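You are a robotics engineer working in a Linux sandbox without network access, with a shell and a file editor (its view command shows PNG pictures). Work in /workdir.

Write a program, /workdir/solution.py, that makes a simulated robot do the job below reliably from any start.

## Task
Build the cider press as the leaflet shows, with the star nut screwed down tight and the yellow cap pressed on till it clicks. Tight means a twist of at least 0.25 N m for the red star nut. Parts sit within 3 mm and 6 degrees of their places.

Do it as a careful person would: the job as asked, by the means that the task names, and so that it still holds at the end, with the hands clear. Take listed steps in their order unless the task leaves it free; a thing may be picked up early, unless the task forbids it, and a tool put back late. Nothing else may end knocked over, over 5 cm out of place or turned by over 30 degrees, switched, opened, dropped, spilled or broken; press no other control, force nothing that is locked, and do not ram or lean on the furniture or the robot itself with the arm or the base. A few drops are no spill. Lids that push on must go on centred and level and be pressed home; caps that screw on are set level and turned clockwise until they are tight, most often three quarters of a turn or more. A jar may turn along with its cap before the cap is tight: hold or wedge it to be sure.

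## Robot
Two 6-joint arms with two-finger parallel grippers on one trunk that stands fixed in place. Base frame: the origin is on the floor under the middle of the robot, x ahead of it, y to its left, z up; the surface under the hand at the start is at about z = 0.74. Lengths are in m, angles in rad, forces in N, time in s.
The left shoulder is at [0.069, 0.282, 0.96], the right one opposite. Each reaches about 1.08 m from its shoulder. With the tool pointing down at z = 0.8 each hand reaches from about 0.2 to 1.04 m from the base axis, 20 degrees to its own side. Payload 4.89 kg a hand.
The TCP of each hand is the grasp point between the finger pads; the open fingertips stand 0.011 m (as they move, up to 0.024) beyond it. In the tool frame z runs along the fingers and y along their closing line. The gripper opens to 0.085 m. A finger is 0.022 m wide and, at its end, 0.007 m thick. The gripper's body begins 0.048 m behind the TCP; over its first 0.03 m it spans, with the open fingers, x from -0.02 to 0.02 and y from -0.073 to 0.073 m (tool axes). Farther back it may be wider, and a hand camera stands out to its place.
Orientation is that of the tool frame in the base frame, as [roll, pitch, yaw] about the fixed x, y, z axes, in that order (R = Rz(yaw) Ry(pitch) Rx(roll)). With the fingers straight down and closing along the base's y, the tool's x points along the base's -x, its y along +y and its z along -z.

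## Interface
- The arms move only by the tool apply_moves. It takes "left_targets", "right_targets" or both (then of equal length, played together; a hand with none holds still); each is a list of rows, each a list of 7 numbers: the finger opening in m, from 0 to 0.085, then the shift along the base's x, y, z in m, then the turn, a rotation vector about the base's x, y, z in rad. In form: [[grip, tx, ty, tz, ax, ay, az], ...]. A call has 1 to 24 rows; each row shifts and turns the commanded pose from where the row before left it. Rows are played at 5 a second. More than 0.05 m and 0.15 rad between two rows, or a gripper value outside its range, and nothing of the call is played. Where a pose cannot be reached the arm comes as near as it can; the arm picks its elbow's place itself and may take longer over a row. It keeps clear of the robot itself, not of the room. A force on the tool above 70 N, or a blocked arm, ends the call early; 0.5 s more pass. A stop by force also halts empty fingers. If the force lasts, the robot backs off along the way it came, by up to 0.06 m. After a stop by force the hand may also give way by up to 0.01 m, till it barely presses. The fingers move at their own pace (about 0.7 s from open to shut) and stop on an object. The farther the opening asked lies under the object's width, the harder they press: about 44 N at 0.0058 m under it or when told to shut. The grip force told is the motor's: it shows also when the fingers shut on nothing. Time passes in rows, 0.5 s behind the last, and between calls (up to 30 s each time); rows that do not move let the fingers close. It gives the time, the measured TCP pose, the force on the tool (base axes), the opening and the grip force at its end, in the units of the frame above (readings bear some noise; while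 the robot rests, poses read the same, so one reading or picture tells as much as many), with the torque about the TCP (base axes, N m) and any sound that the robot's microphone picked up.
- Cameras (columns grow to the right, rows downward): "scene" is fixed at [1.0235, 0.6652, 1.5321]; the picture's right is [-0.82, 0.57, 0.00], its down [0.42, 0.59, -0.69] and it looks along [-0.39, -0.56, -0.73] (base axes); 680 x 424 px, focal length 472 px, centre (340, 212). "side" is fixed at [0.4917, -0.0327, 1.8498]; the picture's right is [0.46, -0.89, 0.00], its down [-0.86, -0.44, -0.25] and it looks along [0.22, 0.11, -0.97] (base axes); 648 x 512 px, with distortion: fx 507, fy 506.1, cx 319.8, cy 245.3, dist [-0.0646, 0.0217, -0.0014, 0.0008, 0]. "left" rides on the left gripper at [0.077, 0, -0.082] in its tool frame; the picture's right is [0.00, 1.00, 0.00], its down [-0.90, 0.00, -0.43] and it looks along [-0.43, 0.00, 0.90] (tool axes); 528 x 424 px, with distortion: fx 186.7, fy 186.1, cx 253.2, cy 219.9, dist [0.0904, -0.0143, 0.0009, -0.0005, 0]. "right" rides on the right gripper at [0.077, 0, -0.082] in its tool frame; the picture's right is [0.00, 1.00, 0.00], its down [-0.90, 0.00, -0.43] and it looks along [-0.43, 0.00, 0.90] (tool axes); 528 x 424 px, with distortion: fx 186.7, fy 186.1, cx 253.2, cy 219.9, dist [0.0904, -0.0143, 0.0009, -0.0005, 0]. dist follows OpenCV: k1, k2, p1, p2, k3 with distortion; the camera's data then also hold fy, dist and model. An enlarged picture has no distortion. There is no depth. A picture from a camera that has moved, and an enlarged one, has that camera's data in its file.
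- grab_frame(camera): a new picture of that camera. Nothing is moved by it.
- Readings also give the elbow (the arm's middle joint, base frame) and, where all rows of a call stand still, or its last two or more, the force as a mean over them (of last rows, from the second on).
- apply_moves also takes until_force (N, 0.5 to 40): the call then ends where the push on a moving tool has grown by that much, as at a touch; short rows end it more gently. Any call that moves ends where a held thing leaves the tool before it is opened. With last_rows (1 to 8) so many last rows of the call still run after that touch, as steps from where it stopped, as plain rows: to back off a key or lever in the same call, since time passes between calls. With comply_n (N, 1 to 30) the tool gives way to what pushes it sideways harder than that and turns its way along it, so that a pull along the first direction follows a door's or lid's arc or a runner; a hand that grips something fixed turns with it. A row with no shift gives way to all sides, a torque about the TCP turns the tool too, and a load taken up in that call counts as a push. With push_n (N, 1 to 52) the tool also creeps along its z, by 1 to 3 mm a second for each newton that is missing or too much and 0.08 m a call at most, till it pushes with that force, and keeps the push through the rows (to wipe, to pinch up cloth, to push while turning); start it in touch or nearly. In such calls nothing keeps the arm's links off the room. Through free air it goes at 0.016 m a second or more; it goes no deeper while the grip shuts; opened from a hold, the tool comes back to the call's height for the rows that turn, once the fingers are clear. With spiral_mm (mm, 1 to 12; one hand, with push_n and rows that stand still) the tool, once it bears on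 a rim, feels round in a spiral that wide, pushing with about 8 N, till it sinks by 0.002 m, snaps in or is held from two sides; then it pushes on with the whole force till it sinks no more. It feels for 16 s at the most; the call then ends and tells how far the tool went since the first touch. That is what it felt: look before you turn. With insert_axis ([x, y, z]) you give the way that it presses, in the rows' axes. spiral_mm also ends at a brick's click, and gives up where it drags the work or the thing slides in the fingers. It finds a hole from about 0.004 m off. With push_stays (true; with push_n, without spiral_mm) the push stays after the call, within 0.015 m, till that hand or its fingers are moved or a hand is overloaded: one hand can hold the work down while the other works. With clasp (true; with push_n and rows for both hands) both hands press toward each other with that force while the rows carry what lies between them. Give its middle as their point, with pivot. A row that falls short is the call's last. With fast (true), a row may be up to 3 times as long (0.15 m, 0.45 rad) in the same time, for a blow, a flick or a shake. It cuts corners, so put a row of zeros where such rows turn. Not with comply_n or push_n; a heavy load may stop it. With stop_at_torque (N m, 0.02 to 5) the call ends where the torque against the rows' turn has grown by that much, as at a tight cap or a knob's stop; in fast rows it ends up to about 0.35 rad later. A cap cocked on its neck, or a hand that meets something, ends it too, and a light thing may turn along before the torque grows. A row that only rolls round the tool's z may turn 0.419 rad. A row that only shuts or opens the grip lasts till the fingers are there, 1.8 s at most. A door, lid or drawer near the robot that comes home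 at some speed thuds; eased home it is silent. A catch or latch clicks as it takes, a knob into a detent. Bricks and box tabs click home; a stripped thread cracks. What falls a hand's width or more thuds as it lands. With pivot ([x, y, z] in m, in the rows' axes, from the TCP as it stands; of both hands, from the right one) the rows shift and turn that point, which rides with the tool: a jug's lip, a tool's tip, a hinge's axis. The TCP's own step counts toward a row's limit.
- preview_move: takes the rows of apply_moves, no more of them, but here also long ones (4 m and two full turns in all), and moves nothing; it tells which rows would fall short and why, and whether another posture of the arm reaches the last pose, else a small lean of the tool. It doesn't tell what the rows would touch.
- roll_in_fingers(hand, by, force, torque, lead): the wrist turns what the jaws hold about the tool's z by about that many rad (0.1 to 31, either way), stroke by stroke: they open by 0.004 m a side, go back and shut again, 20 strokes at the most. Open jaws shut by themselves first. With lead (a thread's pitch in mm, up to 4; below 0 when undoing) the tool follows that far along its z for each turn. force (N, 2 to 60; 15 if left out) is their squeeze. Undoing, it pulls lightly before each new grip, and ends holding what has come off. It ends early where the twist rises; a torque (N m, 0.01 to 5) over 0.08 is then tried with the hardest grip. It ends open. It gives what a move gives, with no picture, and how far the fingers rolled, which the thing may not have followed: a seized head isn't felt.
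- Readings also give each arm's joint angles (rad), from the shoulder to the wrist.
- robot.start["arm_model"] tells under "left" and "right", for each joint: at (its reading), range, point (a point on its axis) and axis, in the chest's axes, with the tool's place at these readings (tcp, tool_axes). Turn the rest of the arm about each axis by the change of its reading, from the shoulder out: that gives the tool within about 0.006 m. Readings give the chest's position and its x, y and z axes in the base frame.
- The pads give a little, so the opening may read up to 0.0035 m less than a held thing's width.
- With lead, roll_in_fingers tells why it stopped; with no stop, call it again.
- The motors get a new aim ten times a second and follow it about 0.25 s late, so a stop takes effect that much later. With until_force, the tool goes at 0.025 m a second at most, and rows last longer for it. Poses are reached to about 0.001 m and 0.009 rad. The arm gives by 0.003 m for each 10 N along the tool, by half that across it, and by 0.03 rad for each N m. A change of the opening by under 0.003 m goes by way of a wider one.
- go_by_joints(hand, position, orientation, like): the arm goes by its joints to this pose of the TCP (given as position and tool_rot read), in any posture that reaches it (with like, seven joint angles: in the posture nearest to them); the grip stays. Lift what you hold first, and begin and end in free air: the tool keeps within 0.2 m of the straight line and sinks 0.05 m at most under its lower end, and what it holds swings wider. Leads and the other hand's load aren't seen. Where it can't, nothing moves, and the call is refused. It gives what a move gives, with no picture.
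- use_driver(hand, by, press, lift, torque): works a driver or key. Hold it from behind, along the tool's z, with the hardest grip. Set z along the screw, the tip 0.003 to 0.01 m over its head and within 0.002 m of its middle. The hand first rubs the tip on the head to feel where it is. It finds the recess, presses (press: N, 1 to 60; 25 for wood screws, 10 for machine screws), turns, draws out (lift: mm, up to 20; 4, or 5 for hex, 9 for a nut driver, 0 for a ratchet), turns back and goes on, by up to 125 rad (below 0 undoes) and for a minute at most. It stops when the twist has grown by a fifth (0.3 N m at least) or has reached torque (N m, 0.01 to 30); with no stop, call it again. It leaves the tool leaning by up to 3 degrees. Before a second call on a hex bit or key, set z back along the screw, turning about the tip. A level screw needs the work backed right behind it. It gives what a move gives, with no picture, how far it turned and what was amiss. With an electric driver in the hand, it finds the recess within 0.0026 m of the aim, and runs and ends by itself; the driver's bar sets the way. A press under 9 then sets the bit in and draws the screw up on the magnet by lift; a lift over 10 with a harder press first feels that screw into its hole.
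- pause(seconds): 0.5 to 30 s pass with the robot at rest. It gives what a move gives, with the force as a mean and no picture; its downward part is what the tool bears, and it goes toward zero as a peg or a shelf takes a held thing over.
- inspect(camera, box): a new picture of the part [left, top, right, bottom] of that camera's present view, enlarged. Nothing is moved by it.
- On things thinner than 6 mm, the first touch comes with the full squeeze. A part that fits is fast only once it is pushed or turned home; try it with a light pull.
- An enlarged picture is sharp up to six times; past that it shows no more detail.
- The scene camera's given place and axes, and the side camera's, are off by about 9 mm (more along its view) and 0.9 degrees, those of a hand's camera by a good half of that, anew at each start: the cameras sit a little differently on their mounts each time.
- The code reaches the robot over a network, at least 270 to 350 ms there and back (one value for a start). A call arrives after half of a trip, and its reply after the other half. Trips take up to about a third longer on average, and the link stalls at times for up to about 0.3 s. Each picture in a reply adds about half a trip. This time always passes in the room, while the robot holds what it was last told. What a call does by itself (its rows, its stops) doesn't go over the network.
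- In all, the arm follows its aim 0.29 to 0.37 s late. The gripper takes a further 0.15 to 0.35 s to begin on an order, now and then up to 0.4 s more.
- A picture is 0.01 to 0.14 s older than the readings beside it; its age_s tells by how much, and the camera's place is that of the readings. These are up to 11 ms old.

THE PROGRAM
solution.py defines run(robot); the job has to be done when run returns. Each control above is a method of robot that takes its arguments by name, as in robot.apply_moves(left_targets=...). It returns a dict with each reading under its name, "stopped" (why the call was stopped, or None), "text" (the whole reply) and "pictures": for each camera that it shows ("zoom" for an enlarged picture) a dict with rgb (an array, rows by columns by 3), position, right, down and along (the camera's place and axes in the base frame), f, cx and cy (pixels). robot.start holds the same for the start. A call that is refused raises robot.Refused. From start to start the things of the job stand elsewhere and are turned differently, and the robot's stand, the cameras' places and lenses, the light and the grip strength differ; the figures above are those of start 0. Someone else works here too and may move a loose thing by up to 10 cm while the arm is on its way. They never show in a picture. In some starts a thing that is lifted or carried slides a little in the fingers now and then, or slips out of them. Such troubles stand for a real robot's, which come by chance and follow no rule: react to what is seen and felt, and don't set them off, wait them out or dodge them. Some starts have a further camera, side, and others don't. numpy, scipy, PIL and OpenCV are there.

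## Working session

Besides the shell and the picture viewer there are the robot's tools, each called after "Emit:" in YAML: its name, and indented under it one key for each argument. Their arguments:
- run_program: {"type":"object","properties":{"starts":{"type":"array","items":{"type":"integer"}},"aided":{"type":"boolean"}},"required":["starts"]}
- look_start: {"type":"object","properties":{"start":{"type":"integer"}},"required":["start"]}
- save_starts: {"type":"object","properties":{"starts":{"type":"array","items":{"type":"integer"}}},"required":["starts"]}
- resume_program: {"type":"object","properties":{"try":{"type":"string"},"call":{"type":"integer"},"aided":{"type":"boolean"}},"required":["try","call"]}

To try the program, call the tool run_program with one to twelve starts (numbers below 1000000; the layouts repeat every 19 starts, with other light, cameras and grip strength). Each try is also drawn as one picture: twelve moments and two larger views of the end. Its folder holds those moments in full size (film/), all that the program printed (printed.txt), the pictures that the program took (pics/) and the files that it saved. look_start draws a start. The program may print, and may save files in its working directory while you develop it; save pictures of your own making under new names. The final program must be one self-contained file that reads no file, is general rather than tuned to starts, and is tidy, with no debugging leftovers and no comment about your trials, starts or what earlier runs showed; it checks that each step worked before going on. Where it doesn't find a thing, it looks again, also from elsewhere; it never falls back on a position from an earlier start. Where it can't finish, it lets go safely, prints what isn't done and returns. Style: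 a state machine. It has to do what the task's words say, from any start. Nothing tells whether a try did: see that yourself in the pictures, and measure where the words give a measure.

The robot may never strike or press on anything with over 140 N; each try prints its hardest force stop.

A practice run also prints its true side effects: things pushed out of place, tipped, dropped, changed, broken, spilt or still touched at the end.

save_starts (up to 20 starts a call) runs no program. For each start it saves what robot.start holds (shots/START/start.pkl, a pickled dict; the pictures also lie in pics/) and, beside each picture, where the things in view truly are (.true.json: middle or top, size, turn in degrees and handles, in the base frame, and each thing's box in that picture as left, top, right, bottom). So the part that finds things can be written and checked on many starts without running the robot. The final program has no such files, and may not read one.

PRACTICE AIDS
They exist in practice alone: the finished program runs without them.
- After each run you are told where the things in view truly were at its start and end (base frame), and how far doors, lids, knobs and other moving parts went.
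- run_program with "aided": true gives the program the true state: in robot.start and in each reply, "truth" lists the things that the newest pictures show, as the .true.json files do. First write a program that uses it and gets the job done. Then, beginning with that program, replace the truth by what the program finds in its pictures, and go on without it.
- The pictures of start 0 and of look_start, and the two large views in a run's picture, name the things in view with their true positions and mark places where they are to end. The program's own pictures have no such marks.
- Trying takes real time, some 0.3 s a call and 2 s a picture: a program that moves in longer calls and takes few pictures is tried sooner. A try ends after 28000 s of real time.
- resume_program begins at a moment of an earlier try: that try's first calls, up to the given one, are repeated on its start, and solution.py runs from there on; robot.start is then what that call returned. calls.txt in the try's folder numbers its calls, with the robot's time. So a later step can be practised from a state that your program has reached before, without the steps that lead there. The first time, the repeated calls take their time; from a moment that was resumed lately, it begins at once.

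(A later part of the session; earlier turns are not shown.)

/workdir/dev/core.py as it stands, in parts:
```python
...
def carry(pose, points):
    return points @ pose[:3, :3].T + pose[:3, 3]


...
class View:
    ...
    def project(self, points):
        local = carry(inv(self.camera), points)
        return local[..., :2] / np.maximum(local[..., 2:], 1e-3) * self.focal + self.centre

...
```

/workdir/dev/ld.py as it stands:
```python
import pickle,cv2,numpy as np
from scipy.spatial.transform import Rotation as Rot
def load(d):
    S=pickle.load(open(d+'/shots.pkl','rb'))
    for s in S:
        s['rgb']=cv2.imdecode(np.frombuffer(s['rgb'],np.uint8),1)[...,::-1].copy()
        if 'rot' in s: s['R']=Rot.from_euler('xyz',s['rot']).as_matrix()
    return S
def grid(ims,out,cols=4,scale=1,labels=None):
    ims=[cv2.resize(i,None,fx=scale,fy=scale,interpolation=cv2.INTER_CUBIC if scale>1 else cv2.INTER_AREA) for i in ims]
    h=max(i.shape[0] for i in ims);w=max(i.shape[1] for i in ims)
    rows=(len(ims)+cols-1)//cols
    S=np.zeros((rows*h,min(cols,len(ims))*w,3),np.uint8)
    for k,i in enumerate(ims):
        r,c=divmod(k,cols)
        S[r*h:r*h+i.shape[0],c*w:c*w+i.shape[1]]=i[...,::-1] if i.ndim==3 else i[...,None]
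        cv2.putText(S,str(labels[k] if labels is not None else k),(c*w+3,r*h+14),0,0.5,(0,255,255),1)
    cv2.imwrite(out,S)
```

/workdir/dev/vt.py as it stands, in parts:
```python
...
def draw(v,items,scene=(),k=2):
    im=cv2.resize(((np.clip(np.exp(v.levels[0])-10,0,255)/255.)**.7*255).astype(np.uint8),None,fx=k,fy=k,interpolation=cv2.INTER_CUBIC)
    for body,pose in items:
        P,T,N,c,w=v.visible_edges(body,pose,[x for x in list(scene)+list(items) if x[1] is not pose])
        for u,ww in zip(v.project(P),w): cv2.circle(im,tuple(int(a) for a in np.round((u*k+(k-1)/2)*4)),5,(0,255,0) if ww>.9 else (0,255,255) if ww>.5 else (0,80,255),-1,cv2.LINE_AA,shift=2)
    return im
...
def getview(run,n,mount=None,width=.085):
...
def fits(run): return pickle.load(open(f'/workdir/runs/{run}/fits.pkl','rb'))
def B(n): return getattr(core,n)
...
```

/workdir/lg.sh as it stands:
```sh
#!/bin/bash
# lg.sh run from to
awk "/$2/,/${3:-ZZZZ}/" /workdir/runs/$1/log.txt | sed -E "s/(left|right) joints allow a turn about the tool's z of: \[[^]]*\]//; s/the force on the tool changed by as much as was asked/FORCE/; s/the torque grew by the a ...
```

Emit:
run_program:
  starts: [3,16,5,6]
  aided: true

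```text
start 3: the program ran to its end; ended at 1611 s after 546 calls; force stops 0; side effects: none; picture: runs/017_start3/film.png
truly, at the start (base frame, m): cider press pan middle [0.698, -0.077, 0.848], turned -93.0 degrees; slotted foot ring middle [0.579, 0.166, 0.748], turned 85.0 degrees; oak stave middle [0.729, 0.289, 0.796], turned -98.0 degrees; oak stave middle [0.723, 0.246, 0.796], turned -98.0 degrees; oak stave middle [0.718, 0.202, 0.796], turned -98.0 degrees; oak stave middle [0.712, 0.158, 0.796], turned -98.0 degrees; oak stave middle [0.706, 0.115, 0.796], turned -98.0 degrees; oak stave middle [0.783, 0.282, 0.796], turned -98.0 degrees; oak stave middle [0.777, 0.238, 0.796], turned -98.0 degrees; oak stave middle [0.771, 0.195, 0.796], turned -98.0 degrees; oak stave middle [0.765, 0.151, 0.796], turned -98.0 degrees; oak stave middle [0.76, 0.108, 0.796], turned -98.0 degrees; top hoop middle [0.729, -0.33, 0.748], turned -16.0 degrees; pressing plate middle [0.744, -0.536, 0.785], turned -23.0 degrees; pressure block middle [0.561, -0.238, 0.751], turned -97.0 degrees; thrust ring middle [0.568, -0.335, 0.745], turned 17.0 degrees
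truly, at the end (base frame, m): cider press pan middle [0.698, -0.077, 0.848], turned -92.0 degrees; slotted foot ring middle [0.71, -0.077, 0.793], turned 52.0 degrees; oak stave middle [0.767, -0.099, 0.835], turned -20.0 degrees; oak stave middle [0.744, -0.128, 0.835], turned -56.0 degrees; oak stave middle [0.768, -0.06, 0.835], turned 16.0 degrees; oak stave middle [0.707, -0.139, 0.835], turned -92.0 degrees; oak stave middle [0.747, -0.029, 0.835], turned -128.0 degrees; oak stave middle [0.671, -0.125, 0.835], turned -128.0 degrees; oak stave middle [0.712, -0.016, 0.835], turned -92.0 degrees; oak stave middle [0.651, -0.094, 0.835], turned -164.0 degrees; oak stave middle [0.675, -0.026, 0.835], turned -56.0 degrees; oak stave middle [0.652, -0.056, 0.835], turned -21.0 degrees; top hoop middle [0.729, -0.33, 0.748], turned -16.0 degrees; pressing plate middle [0.744, -0.536, 0.785], turned -23.0 degrees; pressure block middle [0.558, -0.238, 0.751], turned -93.0 degrees; thrust ring middle [0.568, -0.335, 0.745], turned 17.0 degrees
56 stave: induced drop
98 stave: induced drop
157 stave: it does not seem to sit right
205 stave: induced drop
231 stave: it is not where it was
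312 stave: induced drop
378 stave: the fingers met something on their way down
441 stave: induced drop
475 stave: it is not where it was
517 stave: it is not where it was
end t1611 calls 546

start 16: the program ran to its end; ended at 1155 s after 383 calls; force stops 0; side effects: none; picture: runs/017_start16/film.png
truly, at the start (base frame, m): cider press pan middle [0.76, -0.037, 0.848], turned -92.0 degrees; slotted foot ring middle [0.614, 0.328, 0.748], turned -80.0 degrees; oak stave middle [0.917, 0.289, 0.796], turned -127.0 degrees; oak stave middle [0.891, 0.253, 0.796], turned -127.0 degrees; oak stave middle [0.864, 0.218, 0.796], turned -127.0 degrees; oak stave middle [0.838, 0.183, 0.796], turned -127.0 degrees; oak stave middle [0.811, 0.148, 0.796], turned -127.0 degrees; oak stave middle [0.96, 0.256, 0.796], turned -127.0 degrees; oak stave middle [0.934, 0.221, 0.796], turned -127.0 degrees; oak stave middle [0.908, 0.186, 0.796], turned -127.0 degrees; oak stave middle [0.881, 0.151, 0.796], turned -127.0 degrees; oak stave middle [0.855, 0.115, 0.796], turned -127.0 degrees; top hoop middle [0.742, -0.265, 0.748], turned -69.0 degrees; pressing plate middle [0.756, -0.493, 0.785], turned -7.0 degrees; pressure block middle [0.551, -0.264, 0.751], turned 120.0 degrees; thrust ring middle [0.545, 0.015, 0.745], turned 99.0 degrees
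truly, at the end (base frame, m): cider press pan middle [0.76, -0.037, 0.848], turned -92.0 degrees; slotted foot ring middle [0.772, -0.037, 0.793], turned -128.0 degrees; oak stave middle [0.734, -0.086, 0.835], turned -127.0 degrees; oak stave middle [0.713, -0.017, 0.835], turned 160.0 degrees; oak stave middle [0.831, -0.02, 0.835], turned -164.0 degrees; oak stave middle [0.807, -0.088, 0.835], turned -56.0 degrees; oak stave middle [0.83, -0.058, 0.835], turned -20.0 degrees; oak stave middle [0.737, 0.013, 0.835], turned -56.0 degrees; oak stave middle [0.713, -0.055, 0.835], turned -163.0 degrees; oak stave middle [0.773, 0.024, 0.835], turned -92.0 degrees; oak stave middle [0.809, 0.011, 0.835], turned -127.0 degrees; oak stave middle [0.77, -0.099, 0.835], turned 89.0 degrees; top hoop middle [0.742, -0.265, 0.748], turned -69.0 degrees; pressing plate middle [0.756, -0.493, 0.785], turned -7.0 degrees; pressure block middle [0.551, -0.264, 0.751], turned 120.0 degrees; thrust ring middle [0.545, 0.015, 0.745], turned 99.0 degrees
107 stave: induced drop
137 stave: induced drop
263 stave: it had to be drawn into the open
312 stave: it is not where it was
end t1155 calls 383

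start 5: the program ran to its end; ended at 1497 s after 544 calls; force stops 0; side effects: none; picture: runs/017_start5/film.png
truly, at the start (base frame, m): cider press pan middle [0.54, -0.03, 0.848], turned -90.0 degrees; slotted foot ring middle [0.441, 0.211, 0.748], turned -81.0 degrees; oak stave middle [0.643, 0.349, 0.796], turned -107.0 degrees; oak stave middle [0.631, 0.306, 0.796], turned -107.0 degrees; oak stave middle [0.618, 0.264, 0.796], turned -107.0 degrees; oak stave middle [0.606, 0.222, 0.796], turned -107.0 degrees; oak stave middle [0.593, 0.18, 0.796], turned -107.0 degrees; oak stave middle [0.695, 0.333, 0.796], turned -107.0 degrees; oak stave middle [0.682, 0.291, 0.796], turned -107.0 degrees; oak stave middle [0.67, 0.249, 0.796], turned -107.0 degrees; oak stave middle [0.657, 0.207, 0.796], turned -107.0 degrees; oak stave middle [0.645, 0.164, 0.796], turned -107.0 degrees; top hoop middle [0.574, -0.228, 0.748], turned -9.0 degrees; pressing plate middle [0.635, -0.434, 0.785], turned 119.0 degrees; pressure block middle [0.394, -0.252, 0.751], turned 63.0 degrees; thrust ring middle [0.404, -0.48, 0.745], turned 120.0 degrees
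truly, at the end (base frame, m): cider press pan middle [0.54, -0.031, 0.848], turned -90.0 degrees; slotted foot ring middle [0.552, -0.031, 0.793], turned -160.0 degrees; oak stave middle [0.518, -0.081, 0.835], turned 56.0 degrees; oak stave middle [0.554, -0.092, 0.835], turned -88.0 degrees; oak stave middle [0.59, -0.079, 0.835], turned -52.0 degrees; oak stave middle [0.611, -0.048, 0.835], turned 164.0 degrees; oak stave middle [0.61, -0.01, 0.835], turned 20.0 degrees; oak stave middle [0.494, -0.014, 0.835], turned 164.0 degrees; oak stave middle [0.494, -0.051, 0.835], turned -160.0 degrees; oak stave middle [0.515, 0.018, 0.835], turned -52.0 degrees; oak stave middle [0.587, 0.02, 0.835], turned -124.0 degrees; oak stave middle [0.551, 0.031, 0.835], turned -88.0 degrees; top hoop middle [0.574, -0.228, 0.748], turned -9.0 degrees; pressing plate middle [0.635, -0.434, 0.785], turned 119.0 degrees; pressure block middle [0.394, -0.252, 0.751], turned 63.0 degrees; thrust ring middle [0.404, -0.48, 0.745], turned 120.0 degrees
93 stave: induced drop
153 stave: induced drop
200 stave: induced drop
263 stave: induced drop
290 stave: induced drop
352 stave: it is not where it was
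388 stave: induced drop
458 stave: it does not go onto its seat
467 stave: it is not where it was
end t1497 calls 544

start 6: the program ran to its end; ended at 1543 s after 551 calls; force stops 0; side effects: none; picture: runs/017_start6/film.png
truly, at the start (base frame, m): cider press pan middle [0.362, 0.202, 0.848], turned -160.0 degrees; slotted foot ring middle [0.429, 0.529, 0.748], turned 104.0 degrees; oak stave middle [0.541, 0.374, 0.796], turned -90.0 degrees; oak stave middle [0.541, 0.33, 0.796], turned -90.0 degrees; oak stave middle [0.541, 0.286, 0.796], turned -90.0 degrees; oak stave middle [0.541, 0.242, 0.796], turned -90.0 degrees; oak stave middle [0.541, 0.198, 0.796], turned -90.0 degrees; oak stave middle [0.595, 0.374, 0.796], turned -90.0 degrees; oak stave middle [0.595, 0.33, 0.796], turned -90.0 degrees; oak stave middle [0.595, 0.286, 0.796], turned -90.0 degrees; oak stave middle [0.595, 0.242, 0.796], turned -90.0 degrees; oak stave middle [0.595, 0.198, 0.796], turned -90.0 degrees; top hoop middle [0.543, -0.084, 0.748], turned -176.0 degrees; pressing plate middle [0.573, -0.287, 0.785], turned -160.0 degrees; pressure block middle [0.342, -0.132, 0.751], turned 46.0 degrees; thrust ring middle [0.319, -0.014, 0.745], turned 159.0 degrees
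truly, at the end (base frame, m): cider press pan middle [0.362, 0.202, 0.848], turned -160.0 degrees; slotted foot ring middle [0.366, 0.19, 0.793], turned 20.0 degrees; oak stave middle [0.404, 0.142, 0.835], turned -51.0 degrees; oak stave middle [0.425, 0.174, 0.835], turned 164.0 degrees; oak stave middle [0.369, 0.129, 0.835], turned 93.0 degrees; oak stave middle [0.424, 0.212, 0.835], turned -160.0 degrees; oak stave middle [0.332, 0.139, 0.835], turned 57.0 degrees; oak stave middle [0.401, 0.242, 0.835], turned -123.0 degrees; oak stave middle [0.309, 0.169, 0.835], turned -159.0 degrees; oak stave middle [0.364, 0.252, 0.835], turned -87.0 degrees; oak stave middle [0.307, 0.206, 0.835], turned 164.0 degrees; oak stave middle [0.329, 0.239, 0.835], turned -51.0 degrees; top hoop middle [0.543, -0.084, 0.748], turned -176.0 degrees; pressing plate middle [0.573, -0.287, 0.785], turned -160.0 degrees; pressure block middle [0.342, -0.132, 0.751], turned 46.0 degrees; thrust ring middle [0.319, -0.014, 0.745], turned 159.0 degrees
36 foot ring: it is not where it was
69 stave: induced drop
105 stave: it is not where it was
154 stave: induced drop
211 stave: induced drop
277 stave: it does not go onto its seat
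318 stave: the fingers met something on their way down
335 stave: induced drop
373 stave: it is not where it was
439 stave: induced drop
end t1543 calls 551
```

```bash
cd /workdir; for r in 3 16 5 6; do echo "--- $r"; grep -E "LOCATE|  truth|PRINT|put_off|== drag|put_down" runs/017_start$r/log.txt | cut -c1-150 | sed -E 's/ +/ /g; s/ s0\.[0-9]+ n[0-9]+ \[[^]]*\]?$//' | head -48; done
```

```text
--- 3
PRINT stave: induced drop
 #66 LOCATE0 STAVE cpu5 s0.46 n418 [743.7 274.7 802.9 y-12.3 l0.3] s0.45 n481 [756.5 284.8 806.0 y75.7 l26.8]
 truth [747. 268. 812.] -102.0 0
 #75 LOCATE1 STAVE cpu9 s0.67 n458 [746.9 268.1 813.2 y-103.5 l0.1] s0.42 n480 [747.0 270.1 806.8 y-5.5 l0.3]
 truth [747. 268. 812.] -102.0 0
PRINT stave: induced drop
 #111 LOCATE2 STAVE cpu8 s0.89 n492 [761.0 -219.2 746.2 y-61.2 l89.8] s0.89 n490 [760.9 -219.2 746.0 y120.6 l89.9]
 truth [ 761. -219. 745.] 107.0 90
 #120 LOCATE3 STAVE cpu9 s0.84 n539 [761.4 -218.9 746.6 y122.0 l89.9] s0.83 n539 [761.4 -218.9 746.6 y122.2 l89.9]
 truth [ 761. -219. 745.] 107.0 90
== put_down stave #127 t386 cpu112
PRINT stave: it does not seem to sit right
 #169 LOCATE4 STAVE cpu8 s0.69 n511 [761.0 -123.2 841.7 y124.9 l29.2] s0.61 n410 [752.2 -126.7 824.7 y125.3 l29.4]
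 truth [ 761. -123. 841.] -57.0 29
== put_down stave #175 t530 cpu150
PRINT stave: induced drop
 #215 LOCATE5 STAVE cpu8 s0.92 n252 [700.0 -0.8 746.4 y92.4 l89.9] s0.91 n251 [700.1 -0.8 746.7 y92.3 l89.3]
 truth [700. 0. 745.] 178.0 90
 #226 LOCATE6 STAVE cpu8 s0.82 n197 [699.7 -0.3 747.1 y89.4 l89.0] s0.82 n197 [699.7 -0.3 747.1 y89.6 l89.2]
 truth [700. 0. 745.] 178.0 90
PRINT stave: it is not where it was
 #243 LOCATE7 STAVE cpu7 s0.78 n197 [699.3 -0.4 747.9 y89.3 l88.0] s0.77 n197 [699.3 -0.4 747.8 y88.9 l88.0]
 truth [700. 0. 745.] 178.0 90
== put_down stave #252 t806 cpu470
 #266 LOCATE8 STAVE cpu8 s0.91 n576 [576.3 166.5 746.4 y159.8 l89.9] s0.91 n576 [576.3 166.5 746.4 y160.8 l89.9]
 truth [576. 167. 745.] -32.0 90
== put_down stave #272 t872 cpu492
 #288 LOCATE9 STAVE cpu4 s0.83 n576 [578.2 166.1 790.0 y179.6 l0.0] s0.83 n576 [578.2 166.1 790.0 y-0.4 l0.0]
 truth [578. 166. 790.] 0.0 0
PRINT stave: induced drop
 #325 LOCATE10 STAVE cpu8 s0.90 n454 [636.2 -177.6 746.9 y175.9 l90.0] s0.90 n453 [636.2 -177.6 746.9 y175.3 l90.0]
 truth [ 636. -178. 745.] 16.0 90
 #334 LOCATE11 STAVE cpu8 s0.88 n481 [636.4 -178.0 746.4 y175.1 l89.9] s0.88 n481 [636.4 -178.0 746.4 y-4.7 l89.9]
 truth [ 636. -178. 745.] 16.0 90
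== put_down stave #341 t1085 cpu549
 #359 LOCATE12 STAVE cpu5 s0.78 n576 [579.5 166.0 790.0 y100.3 l0.0] s0.78 n576 [579.4 166.0 790.0 y99.8 l0.0]
 truth [580. 166. 790.] -80.0 0
PRINT stave: the fingers met something on their way down
 #387 LOCATE13 STAVE cpu8 s0.83 n484 [707.1 118.7 797.6 y-97.5 l5.7] s0.83 n484 [707.1 118.7 797.6 y-97.5 l5.7]
 truth [707. 119. 796.] -98.0 6
PRINT stave: induced drop
 #451 LOCATE14 STAVE cpu6 s0.87 n562 [667.1 198.0 760.6 y10.4 l73.4] s0.87 n562 [667.1 198.0 760.6 y-169.4 l73.4]
 truth [667. 198. 761.] -7.0 106
 #460 LOCATE15 STAVE cpu9 s0.82 n562 [667.5 198.2 761.5 y-170.2 l73.5] s0.82 n562 [667.5 198.2 761.5 y9.8 l73.5]
 truth [667. 198. 761.] -7.0 106
== put_down stave #466 t1407 cpu615
PRINT stave: it is not where it was
 #484 LOCATE16 STAVE cpu7 s0.67 n472 [655.2 139.9 769.7 y62.5 l72.6] s0.32 n481 [649.3 137.2 782.7 y-122.6 l49.7]
--- 16
PRINT stave: induced drop
 #119 LOCATE0 STAVE cpu7 s0.81 n323 [865.2 42.0 747.1 y159.6 l88.8] s0.80 n339 [865.3 41.9 747.2 y-20.4 l88.4]
 truth [866. 42. 745.] 66.0 90
 #129 LOCATE1 STAVE cpu8 s0.85 n440 [866.1 42.2 745.9 y157.4 l89.6] s0.85 n440 [866.1 42.2 745.9 y-22.6 l89.6]
 truth [866. 42. 745.] 66.0 90
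== put_off stave #129 t361 cpu149
PRINT stave: induced drop
 #146 LOCATE2 STAVE cpu2 s0.34 n372 [699.0 229.2 789.9 y-131.7 l9.2] s0.33 n370 [698.7 229.4 789.5 y47.2 l9.3]
 truth [681. 256. 754.] -135.0 90
 #155 LOCATE3 STAVE cpu6 s0.81 n504 [681.3 255.5 755.0 y46.3 l90.0] s0.81 n504 [681.3 255.5 755.0 y-133.8 l90.0]
 truth [681. 256. 754.] -135.0 90
 #257 LOCATE4 STAVE cpu9 s0.84 n395 [866.2 42.3 746.3 y-22.6 l89.4] s0.84 n395 [866.2 42.3 746.3 y157.4 l89.4]
 truth [866. 42. 745.] 66.0 90
== drag stave #261 t733 cpu309
PRINT stave: it had to be drawn into the open
 #273 LOCATE5 STAVE cpu10 s0.78 n528 [895.2 34.5 745.9 y158.8 l89.8] s0.78 n528 [895.2 34.5 745.8 y158.7 l89.8]
 truth [895. 34. 745.] 66.0 90
== put_down stave #280 t805 cpu370
 #294 LOCATE6 STAVE cpu9 s0.89 n576 [625.5 86.8 745.7 y161.7 l90.0] s0.89 n576 [625.5 86.8 745.7 y161.6 l90.0]
 truth [625. 87. 745.] 69.0 90
== put_down stave #301 t886 cpu406
PRINT stave: it is not where it was
 #324 LOCATE7 STAVE cpu8 s0.30 n576 [633.5 127.5 753.5 y-156.4 l89.8] s0.29 n515 [629.8 134.2 785.5 y170.5 l27.4]
 truth [643. 155. 745.] 34.0 90
 #333 LOCATE8 STAVE cpu8 s0.83 n548 [643.3 155.6 745.2 y77.3 l88.7] s0.81 n548 [643.4 155.6 745.3 y-102.8 l88.9]
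 truth [643. 155. 745.] 34.0 90
 #342 LOCATE9 STAVE cpu8 s0.87 n576 [643.5 155.2 745.5 y75.5 l89.9] s0.87 n576 [643.5 155.2 745.5 y78.8 l90.0]
 truth [643. 155. 745.] 34.0 90
== put_down stave #349 t1063 cpu460
 #365 LOCATE10 STAVE cpu5 s0.84 n576 [594.9 140.5 790.0 y-178.0 l0.0] s0.84 n576 [594.9 140.5 790.0 y2.0 l0.0]
 truth [595. 141. 790.] 1.0 0
--- 5
PRINT stave: induced drop
 #103 LOCATE0 STAVE cpu6 s0.80 n441 [693.1 118.9 747.0 y70.3 l89.7] s0.80 n442 [693.2 118.9 747.0 y-110.0 l89.9]
 truth [694. 119. 745.] 3.0 90
 #112 LOCATE1 STAVE cpu8 s0.75 n522 [693.3 118.9 745.4 y-89.4 l89.8] s0.75 n522 [693.3 118.9 745.4 y-89.4 l89.8]
 truth [694. 119. 745.] 3.0 90
== put_down stave #120 t343 cpu98
PRINT stave: induced drop
 #163 LOCATE2 STAVE cpu6 s0.80 n530 [560.6 148.6 754.3 y43.6 l89.3] s0.80 n530 [560.7 148.6 754.3 y43.6 l89.3]
 truth [560. 149. 754.] -137.0 90
 #172 LOCATE3 STAVE cpu8 s0.78 n545 [560.4 148.5 754.5 y-136.6 l89.9] s0.78 n545 [560.4 148.5 754.5 y43.4 l89.9]
 truth [560. 149. 754.] -137.0 90
PRINT stave: induced drop
 #209 LOCATE4 STAVE cpu5 s0.77 n396 [666.5 180.9 776.6 y65.1 l88.7] s0.77 n396 [666.5 180.9 776.7 y65.1 l88.8]
 truth [666. 181. 776.] 65.0 90
 #218 LOCATE5 STAVE cpu7 s0.67 n402 [666.3 180.7 777.1 y65.2 l89.7] s0.66 n402 [666.3 180.7 777.1 y65.2 l89.7]
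 truth [666. 181. 776.] 65.0 90
== put_down stave #224 t648 cpu167
 #240 LOCATE6 STAVE cpu5 s0.81 n576 [435.8 206.3 790.0 y140.3 l0.0] s0.81 n576 [435.8 206.3 790.0 y140.3 l0.0]
 truth [436. 206. 790.] 140.0 0
PRINT stave: induced drop
 #273 LOCATE7 STAVE cpu9 s0.79 n507 [579.3 332.0 744.4 y-107.4 l89.2] s0.79 n507 [579.3 332.1 744.3 y-107.5 l89.3]
 truth [579. 332. 745.] 131.0 90
 #282 LOCATE8 STAVE cpu10 s0.76 n562 [579.5 332.0 746.0 y-108.5 l89.9] s0.76 n562 [579.5 332.0 746.0 y-108.5 l89.9]
 truth [579. 332. 745.] 131.0 90
== put_off stave #282 t800 cpu249
PRINT stave: induced drop
 #300 LOCATE9 STAVE cpu10 s0.73 n562 [621.8 218.8 775.1 y-107.8 l88.4] s0.51 n553 [620.9 214.6 776.8 y66.9 l89.9]
 truth [622. 219. 776.] -108.0 90
 #309 LOCATE10 STAVE cpu2
 truth [551. -93. 835.] -91.0 0
 #319 LOCATE11 STAVE cpu9 s0.67 n576 [622.3 218.5 776.4 y-108.2 l89.7] s0.67 n576 [622.1 218.5 776.4 y-108.2 l89.8]
 truth [622. 219. 776.] -108.0 90
PRINT stave: it is not where it was
 #361 LOCATE12 STAVE cpu8 s0.79 n484 [644.5 160.5 796.9 y72.8 l5.6] s0.79 n484 [644.4 160.6 796.9 y-107.2 l5.7]
 truth [644. 160. 796.] -107.0 6
PRINT stave: induced drop
 #398 LOCATE13 STAVE cpu7 s0.87 n548 [524.4 216.7 745.0 y70.7 l89.5] s0.87 n548 [524.4 216.7 745.0 y70.5 l89.6]
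 truth [525. 216. 745.] -77.0 90
 #407 LOCATE14 STAVE cpu8 s0.82 n576 [525.0 216.3 745.5 y74.1 l89.9] s0.82 n576 [525.0 216.3 745.5 y-105.9 l89.9]
 truth [525. 216. 745.] -77.0 90
== put_down stave #413 t1191 cpu343
PRINT stave: it does not go onto its seat
== put_down stave #459 t1275 cpu350
PRINT stave: it is not where it was
 #479 LOCATE15 STAVE cpu6 s0.82 n471 [401.6 164.1 754.6 y-39.7 l89.9] s0.82 n471 [401.6 164.1 754.6 y140.3 l90.0]
 truth [402. 164. 754.] -41.0 90
 #504 LOCATE16 STAVE cpu8 s0.77 n562 [579.4 332.0 745.6 y-107.8 l89.9] s0.77 n562 [579.4 332.0 745.6 y-107.8 l89.9]
 truth [579. 332. 745.] 131.0 90
--- 6
PRINT foot ring: it is not where it was
 #45 LOCATE0 FOOT cpu7 s0.81 n836 [484.5 606.9 748.0 y176.5 l0.0] s0.20 n786 [467.4 600.7 771.8 y148.4 l30.7]
 truth [485. 607. 748.] 104.0 0
PRINT stave: induced drop
 #79 LOCATE1 STAVE cpu6 s0.78 n520 [493.4 347.5 760.8 y11.9 l71.6] s0.78 n519 [493.5 347.4 760.8 y13.0 l71.8]
 truth [493. 348. 761.] 0.0 107
 #88 LOCATE2 STAVE cpu8 s0.83 n494 [493.5 347.6 761.3 y-167.4 l72.2] s0.82 n495 [493.5 347.6 761.3 y12.7 l72.2]
 truth [493. 348. 761.] 0.0 107
== put_down stave #95 t290 cpu87
PRINT stave: it is not where it was
 #114 LOCATE3 STAVE cpu6 s0.82 n537 [483.4 542.4 746.0 y-6.9 l90.0] s0.82 n537 [483.4 542.4 746.0 y-7.4 l90.0]
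 truth [484. 542. 745.] -116.0 90
== put_down stave #121 t364 cpu103
PRINT stave: induced drop
 #165 LOCATE4 STAVE cpu7 s0.84 n487 [487.7 198.4 745.3 y-82.2 l89.4] s0.84 n486 [487.7 198.4 745.2 y96.8 l89.6]
 truth [487. 198. 745.] -90.0 90
 #174 LOCATE5 STAVE cpu9 s0.74 n466 [487.5 198.2 746.4 y-83.1 l89.8] s0.73 n466 [487.5 198.2 746.4 y97.1 l89.9]
 truth [487. 198. 745.] -90.0 90
== put_down stave #181 t550 cpu156
PRINT stave: induced drop
 #221 LOCATE6 STAVE cpu10 s0.76 n440 [491.6 161.5 746.2 y131.6 l89.7] s0.76 n441 [491.6 161.5 746.2 y131.9 l89.9]
 truth [492. 161. 745.] 125.0 90
 #230 LOCATE7 STAVE cpu11 s0.69 n425 [491.8 161.1 745.9 y128.6 l89.9] s0.69 n425 [491.8 161.1 745.9 y-51.4 l89.9]
 truth [492. 161. 745.] 125.0 90
== put_down stave #237 t725 cpu247
PRINT stave: it does not go onto its seat
== put_down stave #278 t807 cpu258
PRINT stave: the fingers met something on their way down
 #327 LOCATE8 STAVE cpu10 s0.72 n484 [540.7 194.4 796.7 y-89.7 l5.7] s0.72 n484 [540.7 194.4 796.7 y-89.8 l5.7]
 truth [540. 194. 796.] -90.0 6
PRINT stave: induced drop
 #345 LOCATE9 STAVE cpu11 s0.83 n559 [349.6 -0.7 750.8 y-72.3 l89.6] s0.83 n559 [349.6 -0.7 750.8 y107.7 l89.6]
 truth [349. -1. 751.] -3.0 90
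 #355 LOCATE10 STAVE cpu10 s0.76 n548 [349.3 -0.5 751.5 y107.9 l90.0] s0.76 n548 [349.3 -0.5 751.5 y63.8 l90.0]
 truth [349. -1. 751.] -3.0 90
== put_down stave #364 t1068 cpu357
PRINT stave: it is not where it was
 #382 LOCATE11 STAVE cpu7 s0.86 n498 [383.1 581.1 745.8 y-52.0 l89.9] s0.86 n499 [383.1 581.1 745.8 y-47.8 l89.9]
 truth [383. 582. 745.] 130.0 90
== put_down stave #388 t1142 cpu377
PRINT stave: induced drop
 #448 LOCATE12 STAVE cpu9 s0.79 n446 [488.3 171.6 746.2 y101.5 l88.8] s0.78 n483 [488.2 171.6 746.3 y-79.6 l88.9]
 truth [488. 171. 745.] -138.0 90
 #457 LOCATE13 STAVE cpu8 s0.77 n470 [488.1 171.4 745.7 y-77.6 l89.9] s0.77 n509 [488.1 171.4 745.7 y103.2 l90.0]
 truth [488. 171. 745.] -138.0 90
== put_down stave #463 t1349 cpu459
 #478 LOCATE14 STAVE cpu5 s0.81 n576 [430.0 529.8 790.0 y40.1 l0.0] s0.81 n576 [430.0 529.8 790.0 y40.1 l0.0]
 truth [430. 530. 790.] -140.0 0
```

```bash
cd /workdir && ./lg.sh 017_start3 '== pick stave  #120' '== find stave  #159' | cut -c1-210 | head -70
```

```text
== pick stave #120 t347 cpu99
 plan stave none
 plan detour 
 right tilt 58 w29 early 0
 #121 t375 r n14 g43 sum(-13.1 17.7 -71.2 | -12.5 30.8 -96.3) -> [ 780.9 -238.5 868.7] y-149.8 w43.5 gf0 F[0. 0.2 0.3] T[-0.03 0. 0. ] 
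 #122 t379 r n14 g43 sum(-15.3 14.7 -54.7 | -16.0 36.9 -77.4) -> [ 765.4 -224.3 814.2] y122.4 w43.5 gf0 F[-0.4 -0.5 0.1] T[0.03 0. 0. ] 
 #123 fit STAVE s0.94 n88 [734.7 -177.5 745.5 y122.1 l90.4] d(0.3 -0.7 -1.0 | 0.4 0.3 0.2) truth-fit [-0.7 0.5 -0.2] yaw 107.0 tilt 90
 #124 t381 r n1 g43 sum(0.1 -0.7 -19.7 | 0.2 0.3 0.1) -> [ 766.2 -224.6 794.4] y122.3 w43.5 gf0 F[-0.5 0.4 0.1] T[ 0.02 0.06 -0.01] 
 #125 t383 r n1 g43 sum(0 0 -27.0 | 0 0 0) {'until_force': 8} -> [ 766.2 -224.8 767.1] y122.3 w43.5 gf0 F[ 1. -0.4 0.3] T[0.04 0.02 0. ] 
 #126 t385 r n1 g0 sum(0 0 0 | 0 0 0) -> [ 766.3 -224.8 767.4] y122.3 w28.7 gf27 F[-0.1 -0.6 0.2] T[ 0.01 0. -0.01] 
 #127 t386 r n4 g0 sum(0 0 30.0 | 0 0 0) -> [ 765.6 -225.2 797.7] y122.3 w28.7 gf27 F[-0.2 -0.5 0.3] T[ 0.02 -0.02 0.01] 
== put_down stave #127 t386 cpu112
 #128 t396 r n19 g0 sum(-20.4 231.4 244.8 | -5.6 -51.8 46.4) -> [ 743.7 5.9 1041.9] y175.5 w28.7 gf27 F[-0.3 1.2 -0.3] T[0.01 0.01 0. ] 
 #129 t401 r n19 g0 sum(-183.2 145.3 -220.8 | -1.3 -46.4 30.5) -> [561.1 151. 822.2] y-140.0 w28.7 gf26 F[-0.6 0. -0.4] T[-0.01 -0.03 -0.03] 
 #130 fit STAVE s0.82 n56 [578.8 165.5 765.8 y-140.1 l0.6] d(-0.7 -0.7 0.4 | -0.3 0.2 0.5) truth-fit [-1.2 -0.2 -0.8] yaw -139.0 tilt 1
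 #130 fit STAVE s0.77 n63 [582.8 169.7 764.2 y-140.1 l2.7] d(-3.8 0.2 7.8 | -0.1 2.7 0.3) truth-fit [-6.8 -6. 0.9] yaw -139.0 tilt 1
 #131 t403 r n2 g0 sum(-0.2 0.6 -17.8 | -0.3 -0.4 0.1) -> [561.1 151.1 803.8] y-138.7 w28.7 gf26 F[-0.5 -0.1 -0.4] T[ 0. -0.02 -0.04] 
 #132 t405 r n12 g0 sum(0 0 -24.0 | 0 0 0) {'until_force': 4} -> [561.6 151.8 797.4] y-138.8 w28.7 gf27 F[ 0.9 -0.4 0.3] T[ 0.01 -0.01 0. ] row 7 : FORCE 
 height 1.0 off (0.7 0.5 1.1 | 0.2 -0.1 0.5)
 #133 t406 r n1 g43 sum(0 0 0 | 0 0 0) -> [561.5 151.8 797.4] y-138.8 w43.0 gf0 F[0.1 0.1 0.2] T[0. 0.01 0.04] 
 #134 t408 r n5 g43 sum(0 0 50.0 | 0 0 0) -> [561.3 152.1 846.3] y-138.8 w43.0 gf0 F[-0.3 -1.2 1.3] T[ 0.02 -0.04 0.02] 
== pick stave #134 t408 cpu117
 plan stave 
 left tilt 36 w11 early 0
 #135 t414 r n19 g43 sum(146.9 -360.0 307.0 | -13.4 15.2 -26.4) -> [ 708.6 -208.3 1154. ] y-161.0 w43.0 gf0 F[ 0.6 0.2 -0.4] T[-0.01 0.01 -0.02] 
 #136 t419 r n19 g43 sum(-308.2 -472.1 6.7 | 9.3 35.0 -46.9) -> [ 400.7 -680.1 1160.1] y151.3 w43.0 gf0 F[-0.2 0.7 0.4] T[-0.01 -0.02 0. ] 
 #137 t424 l n19 g21 sum(174.0 -507.4 -268.2 | -6.5 -35.8 -76.8) -> [573.3 174.1 891.4] y130.6 w20.8 gf0 F[1.4 0. 0.3] T[-0.02 0. -0.01] 
 #138 fit STAVE s0.90 n100 [579.1 165.9 740.4 y-138.3 l0.0] d(-0.6 -0.5 0.4 | 0 0 1.2) truth-fit [-0.1 1.1 -0.4] yaw -139.0 tilt 0
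 #139 t426 l n1 g21 sum(0.3 -2.1 -17.2 | 0.2 -0.1 1.2) -> [574.2 171.8 874.5] y131.6 w20.8 gf0 F[-0.9 0.5 -0.8] T[-0.02 0.01 0.02] 
 #140 t428 l n1 g21 sum(0 0 -27.0 | 0 0 0) {'until_force': 8} -> [574. 171.6 848.2] y131.8 w20.8 gf0 F[-0.7 0.1 0.4] T[ 0.01 -0.02 -0.03] 
 #141 t429 l n1 g0 sum(0 0 0 | 0 0 0) -> [573.9 171.6 848.2] y131.8 w11.3 gf27 F[-0.1 -0.2 -0.3] T[0.01 0.05 0.01] 
 #142 t431 l n4 g0 sum(0 0 30.0 | 0 0 0) -> [574.6 171.1 877.9] y131.8 w11.3 gf26 F[ 0.2 -0.5 -0.2] T[0.01 0.02 0.01] 
== place stave #142 t431 cpu118
 #143 t435 l n13 g0 sum(166.2 -128.2 209.6 | 8.9 15.7 41.9) -> [ 739.7 42.7 1087.2] y174.4 w11.0 gf27 F[ 0.4 -0.1 -0.2] T[-0.02 0.01 0. ] 
 #144 t438 l n12 g0 sum(9.7 -192.1 -82.7 | 6.8 -16.3 38.4) -> [ 750.3 -149. 1004.2] y-146.5 w11.0 gf27 F[ 0.2 0. -0.4] T[ 0.01 0. -0.03] 
 #145 fit STAVE s0.91 n69 [756.9 -144.5 896.8 y-56.2 l0.4] d(-0.7 -0.5 0 | -0.1 -0.1 -0.1) truth-fit [-1.1 -0.3 -0.8] yaw -56.0 tilt 0
 #145 fit STAVE s0.97 n76 [764.7 -139.1 886.0 y-56.1 l2.3] d(1.0 -0.5 12.0 | -0.2 -2.5 -0.1) truth-fit [-7.3 -4.5 10. ] yaw -56.0 tilt 0
 #145 fit PAN+1 s0.79 n706 [709.5 -77.9 740.3 y-92.0 l0.3] d(-0.5 -1.2 0.2 | 0 0 0.2) truth-fit [-0.4 0.4 -0.4] yaw -93.0 tilt 0
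 #145 fit FOOT s0.80 n237 [709.4 -78.3 785.5 y-92.0 l0.4] d(-0.1 0.1 0 | 0 0 0.1) truth-fit [ 0.5 0.3 -0.5] yaw 52.0 tilt 0
 #146 t442 l n6 g0 sum(-12.6 15.6 -83.5 | -0.2 0.1 0.2) -> [ 737.6 -134.9 921. ] y-146.6 w11.0 gf26 F[ 0.8 -0.6 -1. ] T[-0.01 -0.02 0.02] 
 #147 fit STAVE s0.70 n70 [743.8 -130.2 813.8 y-56.3 l0.6] d(-0.2 0.2 -0.1 | -0.1 0.2 0.1) truth-fit [-1.3 -0.7 -0.8] yaw -56.0 tilt 0
 #147 fit STAVE s0.67 n77 [740.7 -131.7 806.4 y-56.6 l2.2] d(10.2 0.8 1.4 | 0.1 -2.4 0.3) truth-fit [3.7 2. 6.6] yaw -56.0 tilt 0
 #147 fit PAN+1 s0.70 n698 [709.7 -77.9 740.7 y-92.1 l0.3] d(0.2 0 0.4 | 0 0 -0.1) truth-fit [-0.6 0.3 -0.8] yaw -93.0 tilt 0
 #147 fit FOOT s0.79 n266 [709.6 -78.2 785.9 y-92.0 l0.4] d(0 0.1 0 | 0 0 0) truth-fit [ 0.3 0.2 -0.9] yaw 52.0 tilt 0
 #148 t444 l n2 g0 sum(0.1 1.3 -9.1 | -0.2 -0.1 0.3) -> [ 737.7 -132.7 911.6] y-145.9 w11.0 gf27 F[ 0.8 -0.1 -0.1] T[0. 0. 0.03] 
 #149 t446 l n13 g0 sum(0 -0.7 -63.7 | 0 0 0) {'until_force': 6} -> [ 737.1 -133.9 909. ] y-145.9 w11.0 gf27 F[0.8 1.1 0.2] T[ 0.02 -0.01 -0.03] row 7 : FORCE 
 height 16.1 off (-1.0 -0.8 16.1 | -0.3 0.3 0.1)
 #150 t447 l n2 g0 sum(0.6 0.3 5.9 | 0.3 -0.3 -0.1) -> [ 738.3 -133.3 915. ] y-146.1 w11.0 gf27 F[ 0.1 -0.4 -0.2] T[ 0.01 0.03 -0.03] 
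 #151 fit STAVE s0.65 n69 [745.0 -128.4 807.9 y-55.9 l0.1] d(-0.2 0.5 -0.1 | 0.4 -0.3 -0.2) truth-fit [-1.1 -0.7 -0.9] yaw -56.0 tilt 0
 #151 fit STAVE s0.78 n73 [749.7 -124.7 799.3 y-56.0 l6.3] d(8.7 0.4 4.7 | 0.2 -6.6 0.1) truth-fit [-1.3 -1. 8. ] yaw -56.0 tilt 0
 #151 fit PAN+1 s0.70 n701 [709.7 -77.9 740.8 y-92.2 l0.3] d(-0.1 0 0.1 | 0 0 -0.1) truth-fit [-0.5 0.3 -0.9] yaw -93.0 tilt 0
 #151 fit FOOT s0.80 n267 [709.5 -78.1 786.0 y-92.1 l0.4] d(0 0 0 | 0 0 0) truth-fit [ 0.4 0.1 -1. ] yaw 52.0 tilt 0
 #152 t450 l n3 g0 sum(5.3 3.3 6.4 | -3.8 5.4 -0.1) -> [ 743.1 -129.8 921.1] y-146.2 w11.0 gf27 F[ 0.1 -0.3 -0.2] T[0.01 0.01 0.04] 
 #153 t452 l n13 g0 sum(0.4 -0.2 -63.7 | 0 0 0) {'until_force': 6} -> [ 744.1 -129.1 907.8] y-146.2 w11.3 gf27 F[-0.1 -0.3 1.3] T[ 0.02 -0.02 -0.01] row 9 : FORCE 
 height 5.4 off (1.7 0.6 5.4 | -0.1 -0.5 -0.3)
 #154 t454 l n8 g0 sum(0 0 -50.4 | 0 0 0) {'until_force': 6} -> [ 743.8 -129.6 907.9] y-146.2 w10.7 gf26 F[0.2 1.9 1.1] T[ 0.03 -0.06 0.03] row 4 : FORCE 
 height 5.5 off (1.4 0.1 5.5 | -0.1 -0.5 -0.3)
== release stave #154 t454 cpu121
 #155 t456 l n1 g21 sum(0 0 0 | 0 0 0) -> [ 743.8 -129.6 907.9] y-146.2 w20.8 gf0 F[-0.2 0.1 0.4] T[-0.01 0. 0. ] 
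 #156 t458 l n5 g21 sum(0 0 50.0 | 0 0 0) -> [ 743.9 -129.5 957.7] y-146.2 w20.8 gf0 F[-0.1 0.6 0.1] T[-0.01 -0.02 0.02] 
== check stave #156 t458 cpu121
 #157 fit PAN+1 s0.78 n727 [709.9 -77.9 740.9 y-92.2 l0.2] d(0.2 0 0.1 | 0 -0.1 0) truth-fit [-0.6 0.3 -1. ] yaw -93.0 tilt 0
 #157 fit STAVE s0.56 n86 [744.1 -130.6 785.0 y-63.1 l2.8] d(0.3 -1.4 -0.8 | 1.6 1.9 -7.0) truth-fit [14.9 9.1 6.1] yaw -57.0 tilt 29
 misplacement stave [1.45 1.48 7.47]
PRINT stave: it does not seem to sit right
== recover stave #157 t458 cpu121
 #158 t460 l n4 g21 sum(0 0 30.0 | 0 0 0) -> [ 744.2 -129.7 987.4] y-146.2 w20.8 gf0 F[-0.4 0.4 0.6] T[0.04 0.02 0.03] 
== find stave #158 t460 cpu121
 #159 t465 l n16 g21 sum(-9.6 581.0 143.5 | -1.2 22.2 0.5) -> [ 733.6 451.5 1130.4] y-150.5 w20.8 gf0 F[ 0.5 -0.4 -0.3] T[ 0. -0.01 -0.01] 
 #160 t469 l n16 g21 sum(-334.6 228.7 29.1 | -14.4 3.2 -1.4) -> [ 399.1 679.9 1161. ] y-151.0 w20.8 gf0 F[-0.9 0. -0.2] T[-0.04 0.01 0.02] 
```

```bash
cd /workdir/dev && cat > t23.py <<'E'
from vt import *
import sys
run=sys.argv[1]; F=fits(run); ims=[]; lab=[]
for n in map(int,sys.argv[2:]):
    fs=[f for f in F if f['views'][0][0]==n and f['frame'] is not None]
    for f in fs:
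        v=getview(run,*f['views'][0])
        im=draw(v,[(B(b),f['pose']@p) for b,p in f['items']],[(B(b),p) for b,p in f['scene']],k=3)
        body=B(f['items'][0][0]); px=v.project(carry(fs[0]['pose'],body.hull))*3
        c=np.clip((px.min(0)+px.max(0))/2,350,v.size*3-350).astype(int)
        ims.append(im[c[1]-350:c[1]+350,c[0]-350:c[0]+350]); lab.append('%d s%.2f'%(n,f['score']))
grid(ims,'/workdir/s1.png',4,.57,lab)
E
python3 t23.py 017_start3 145 147 151 130
```

```text
(no output)
```

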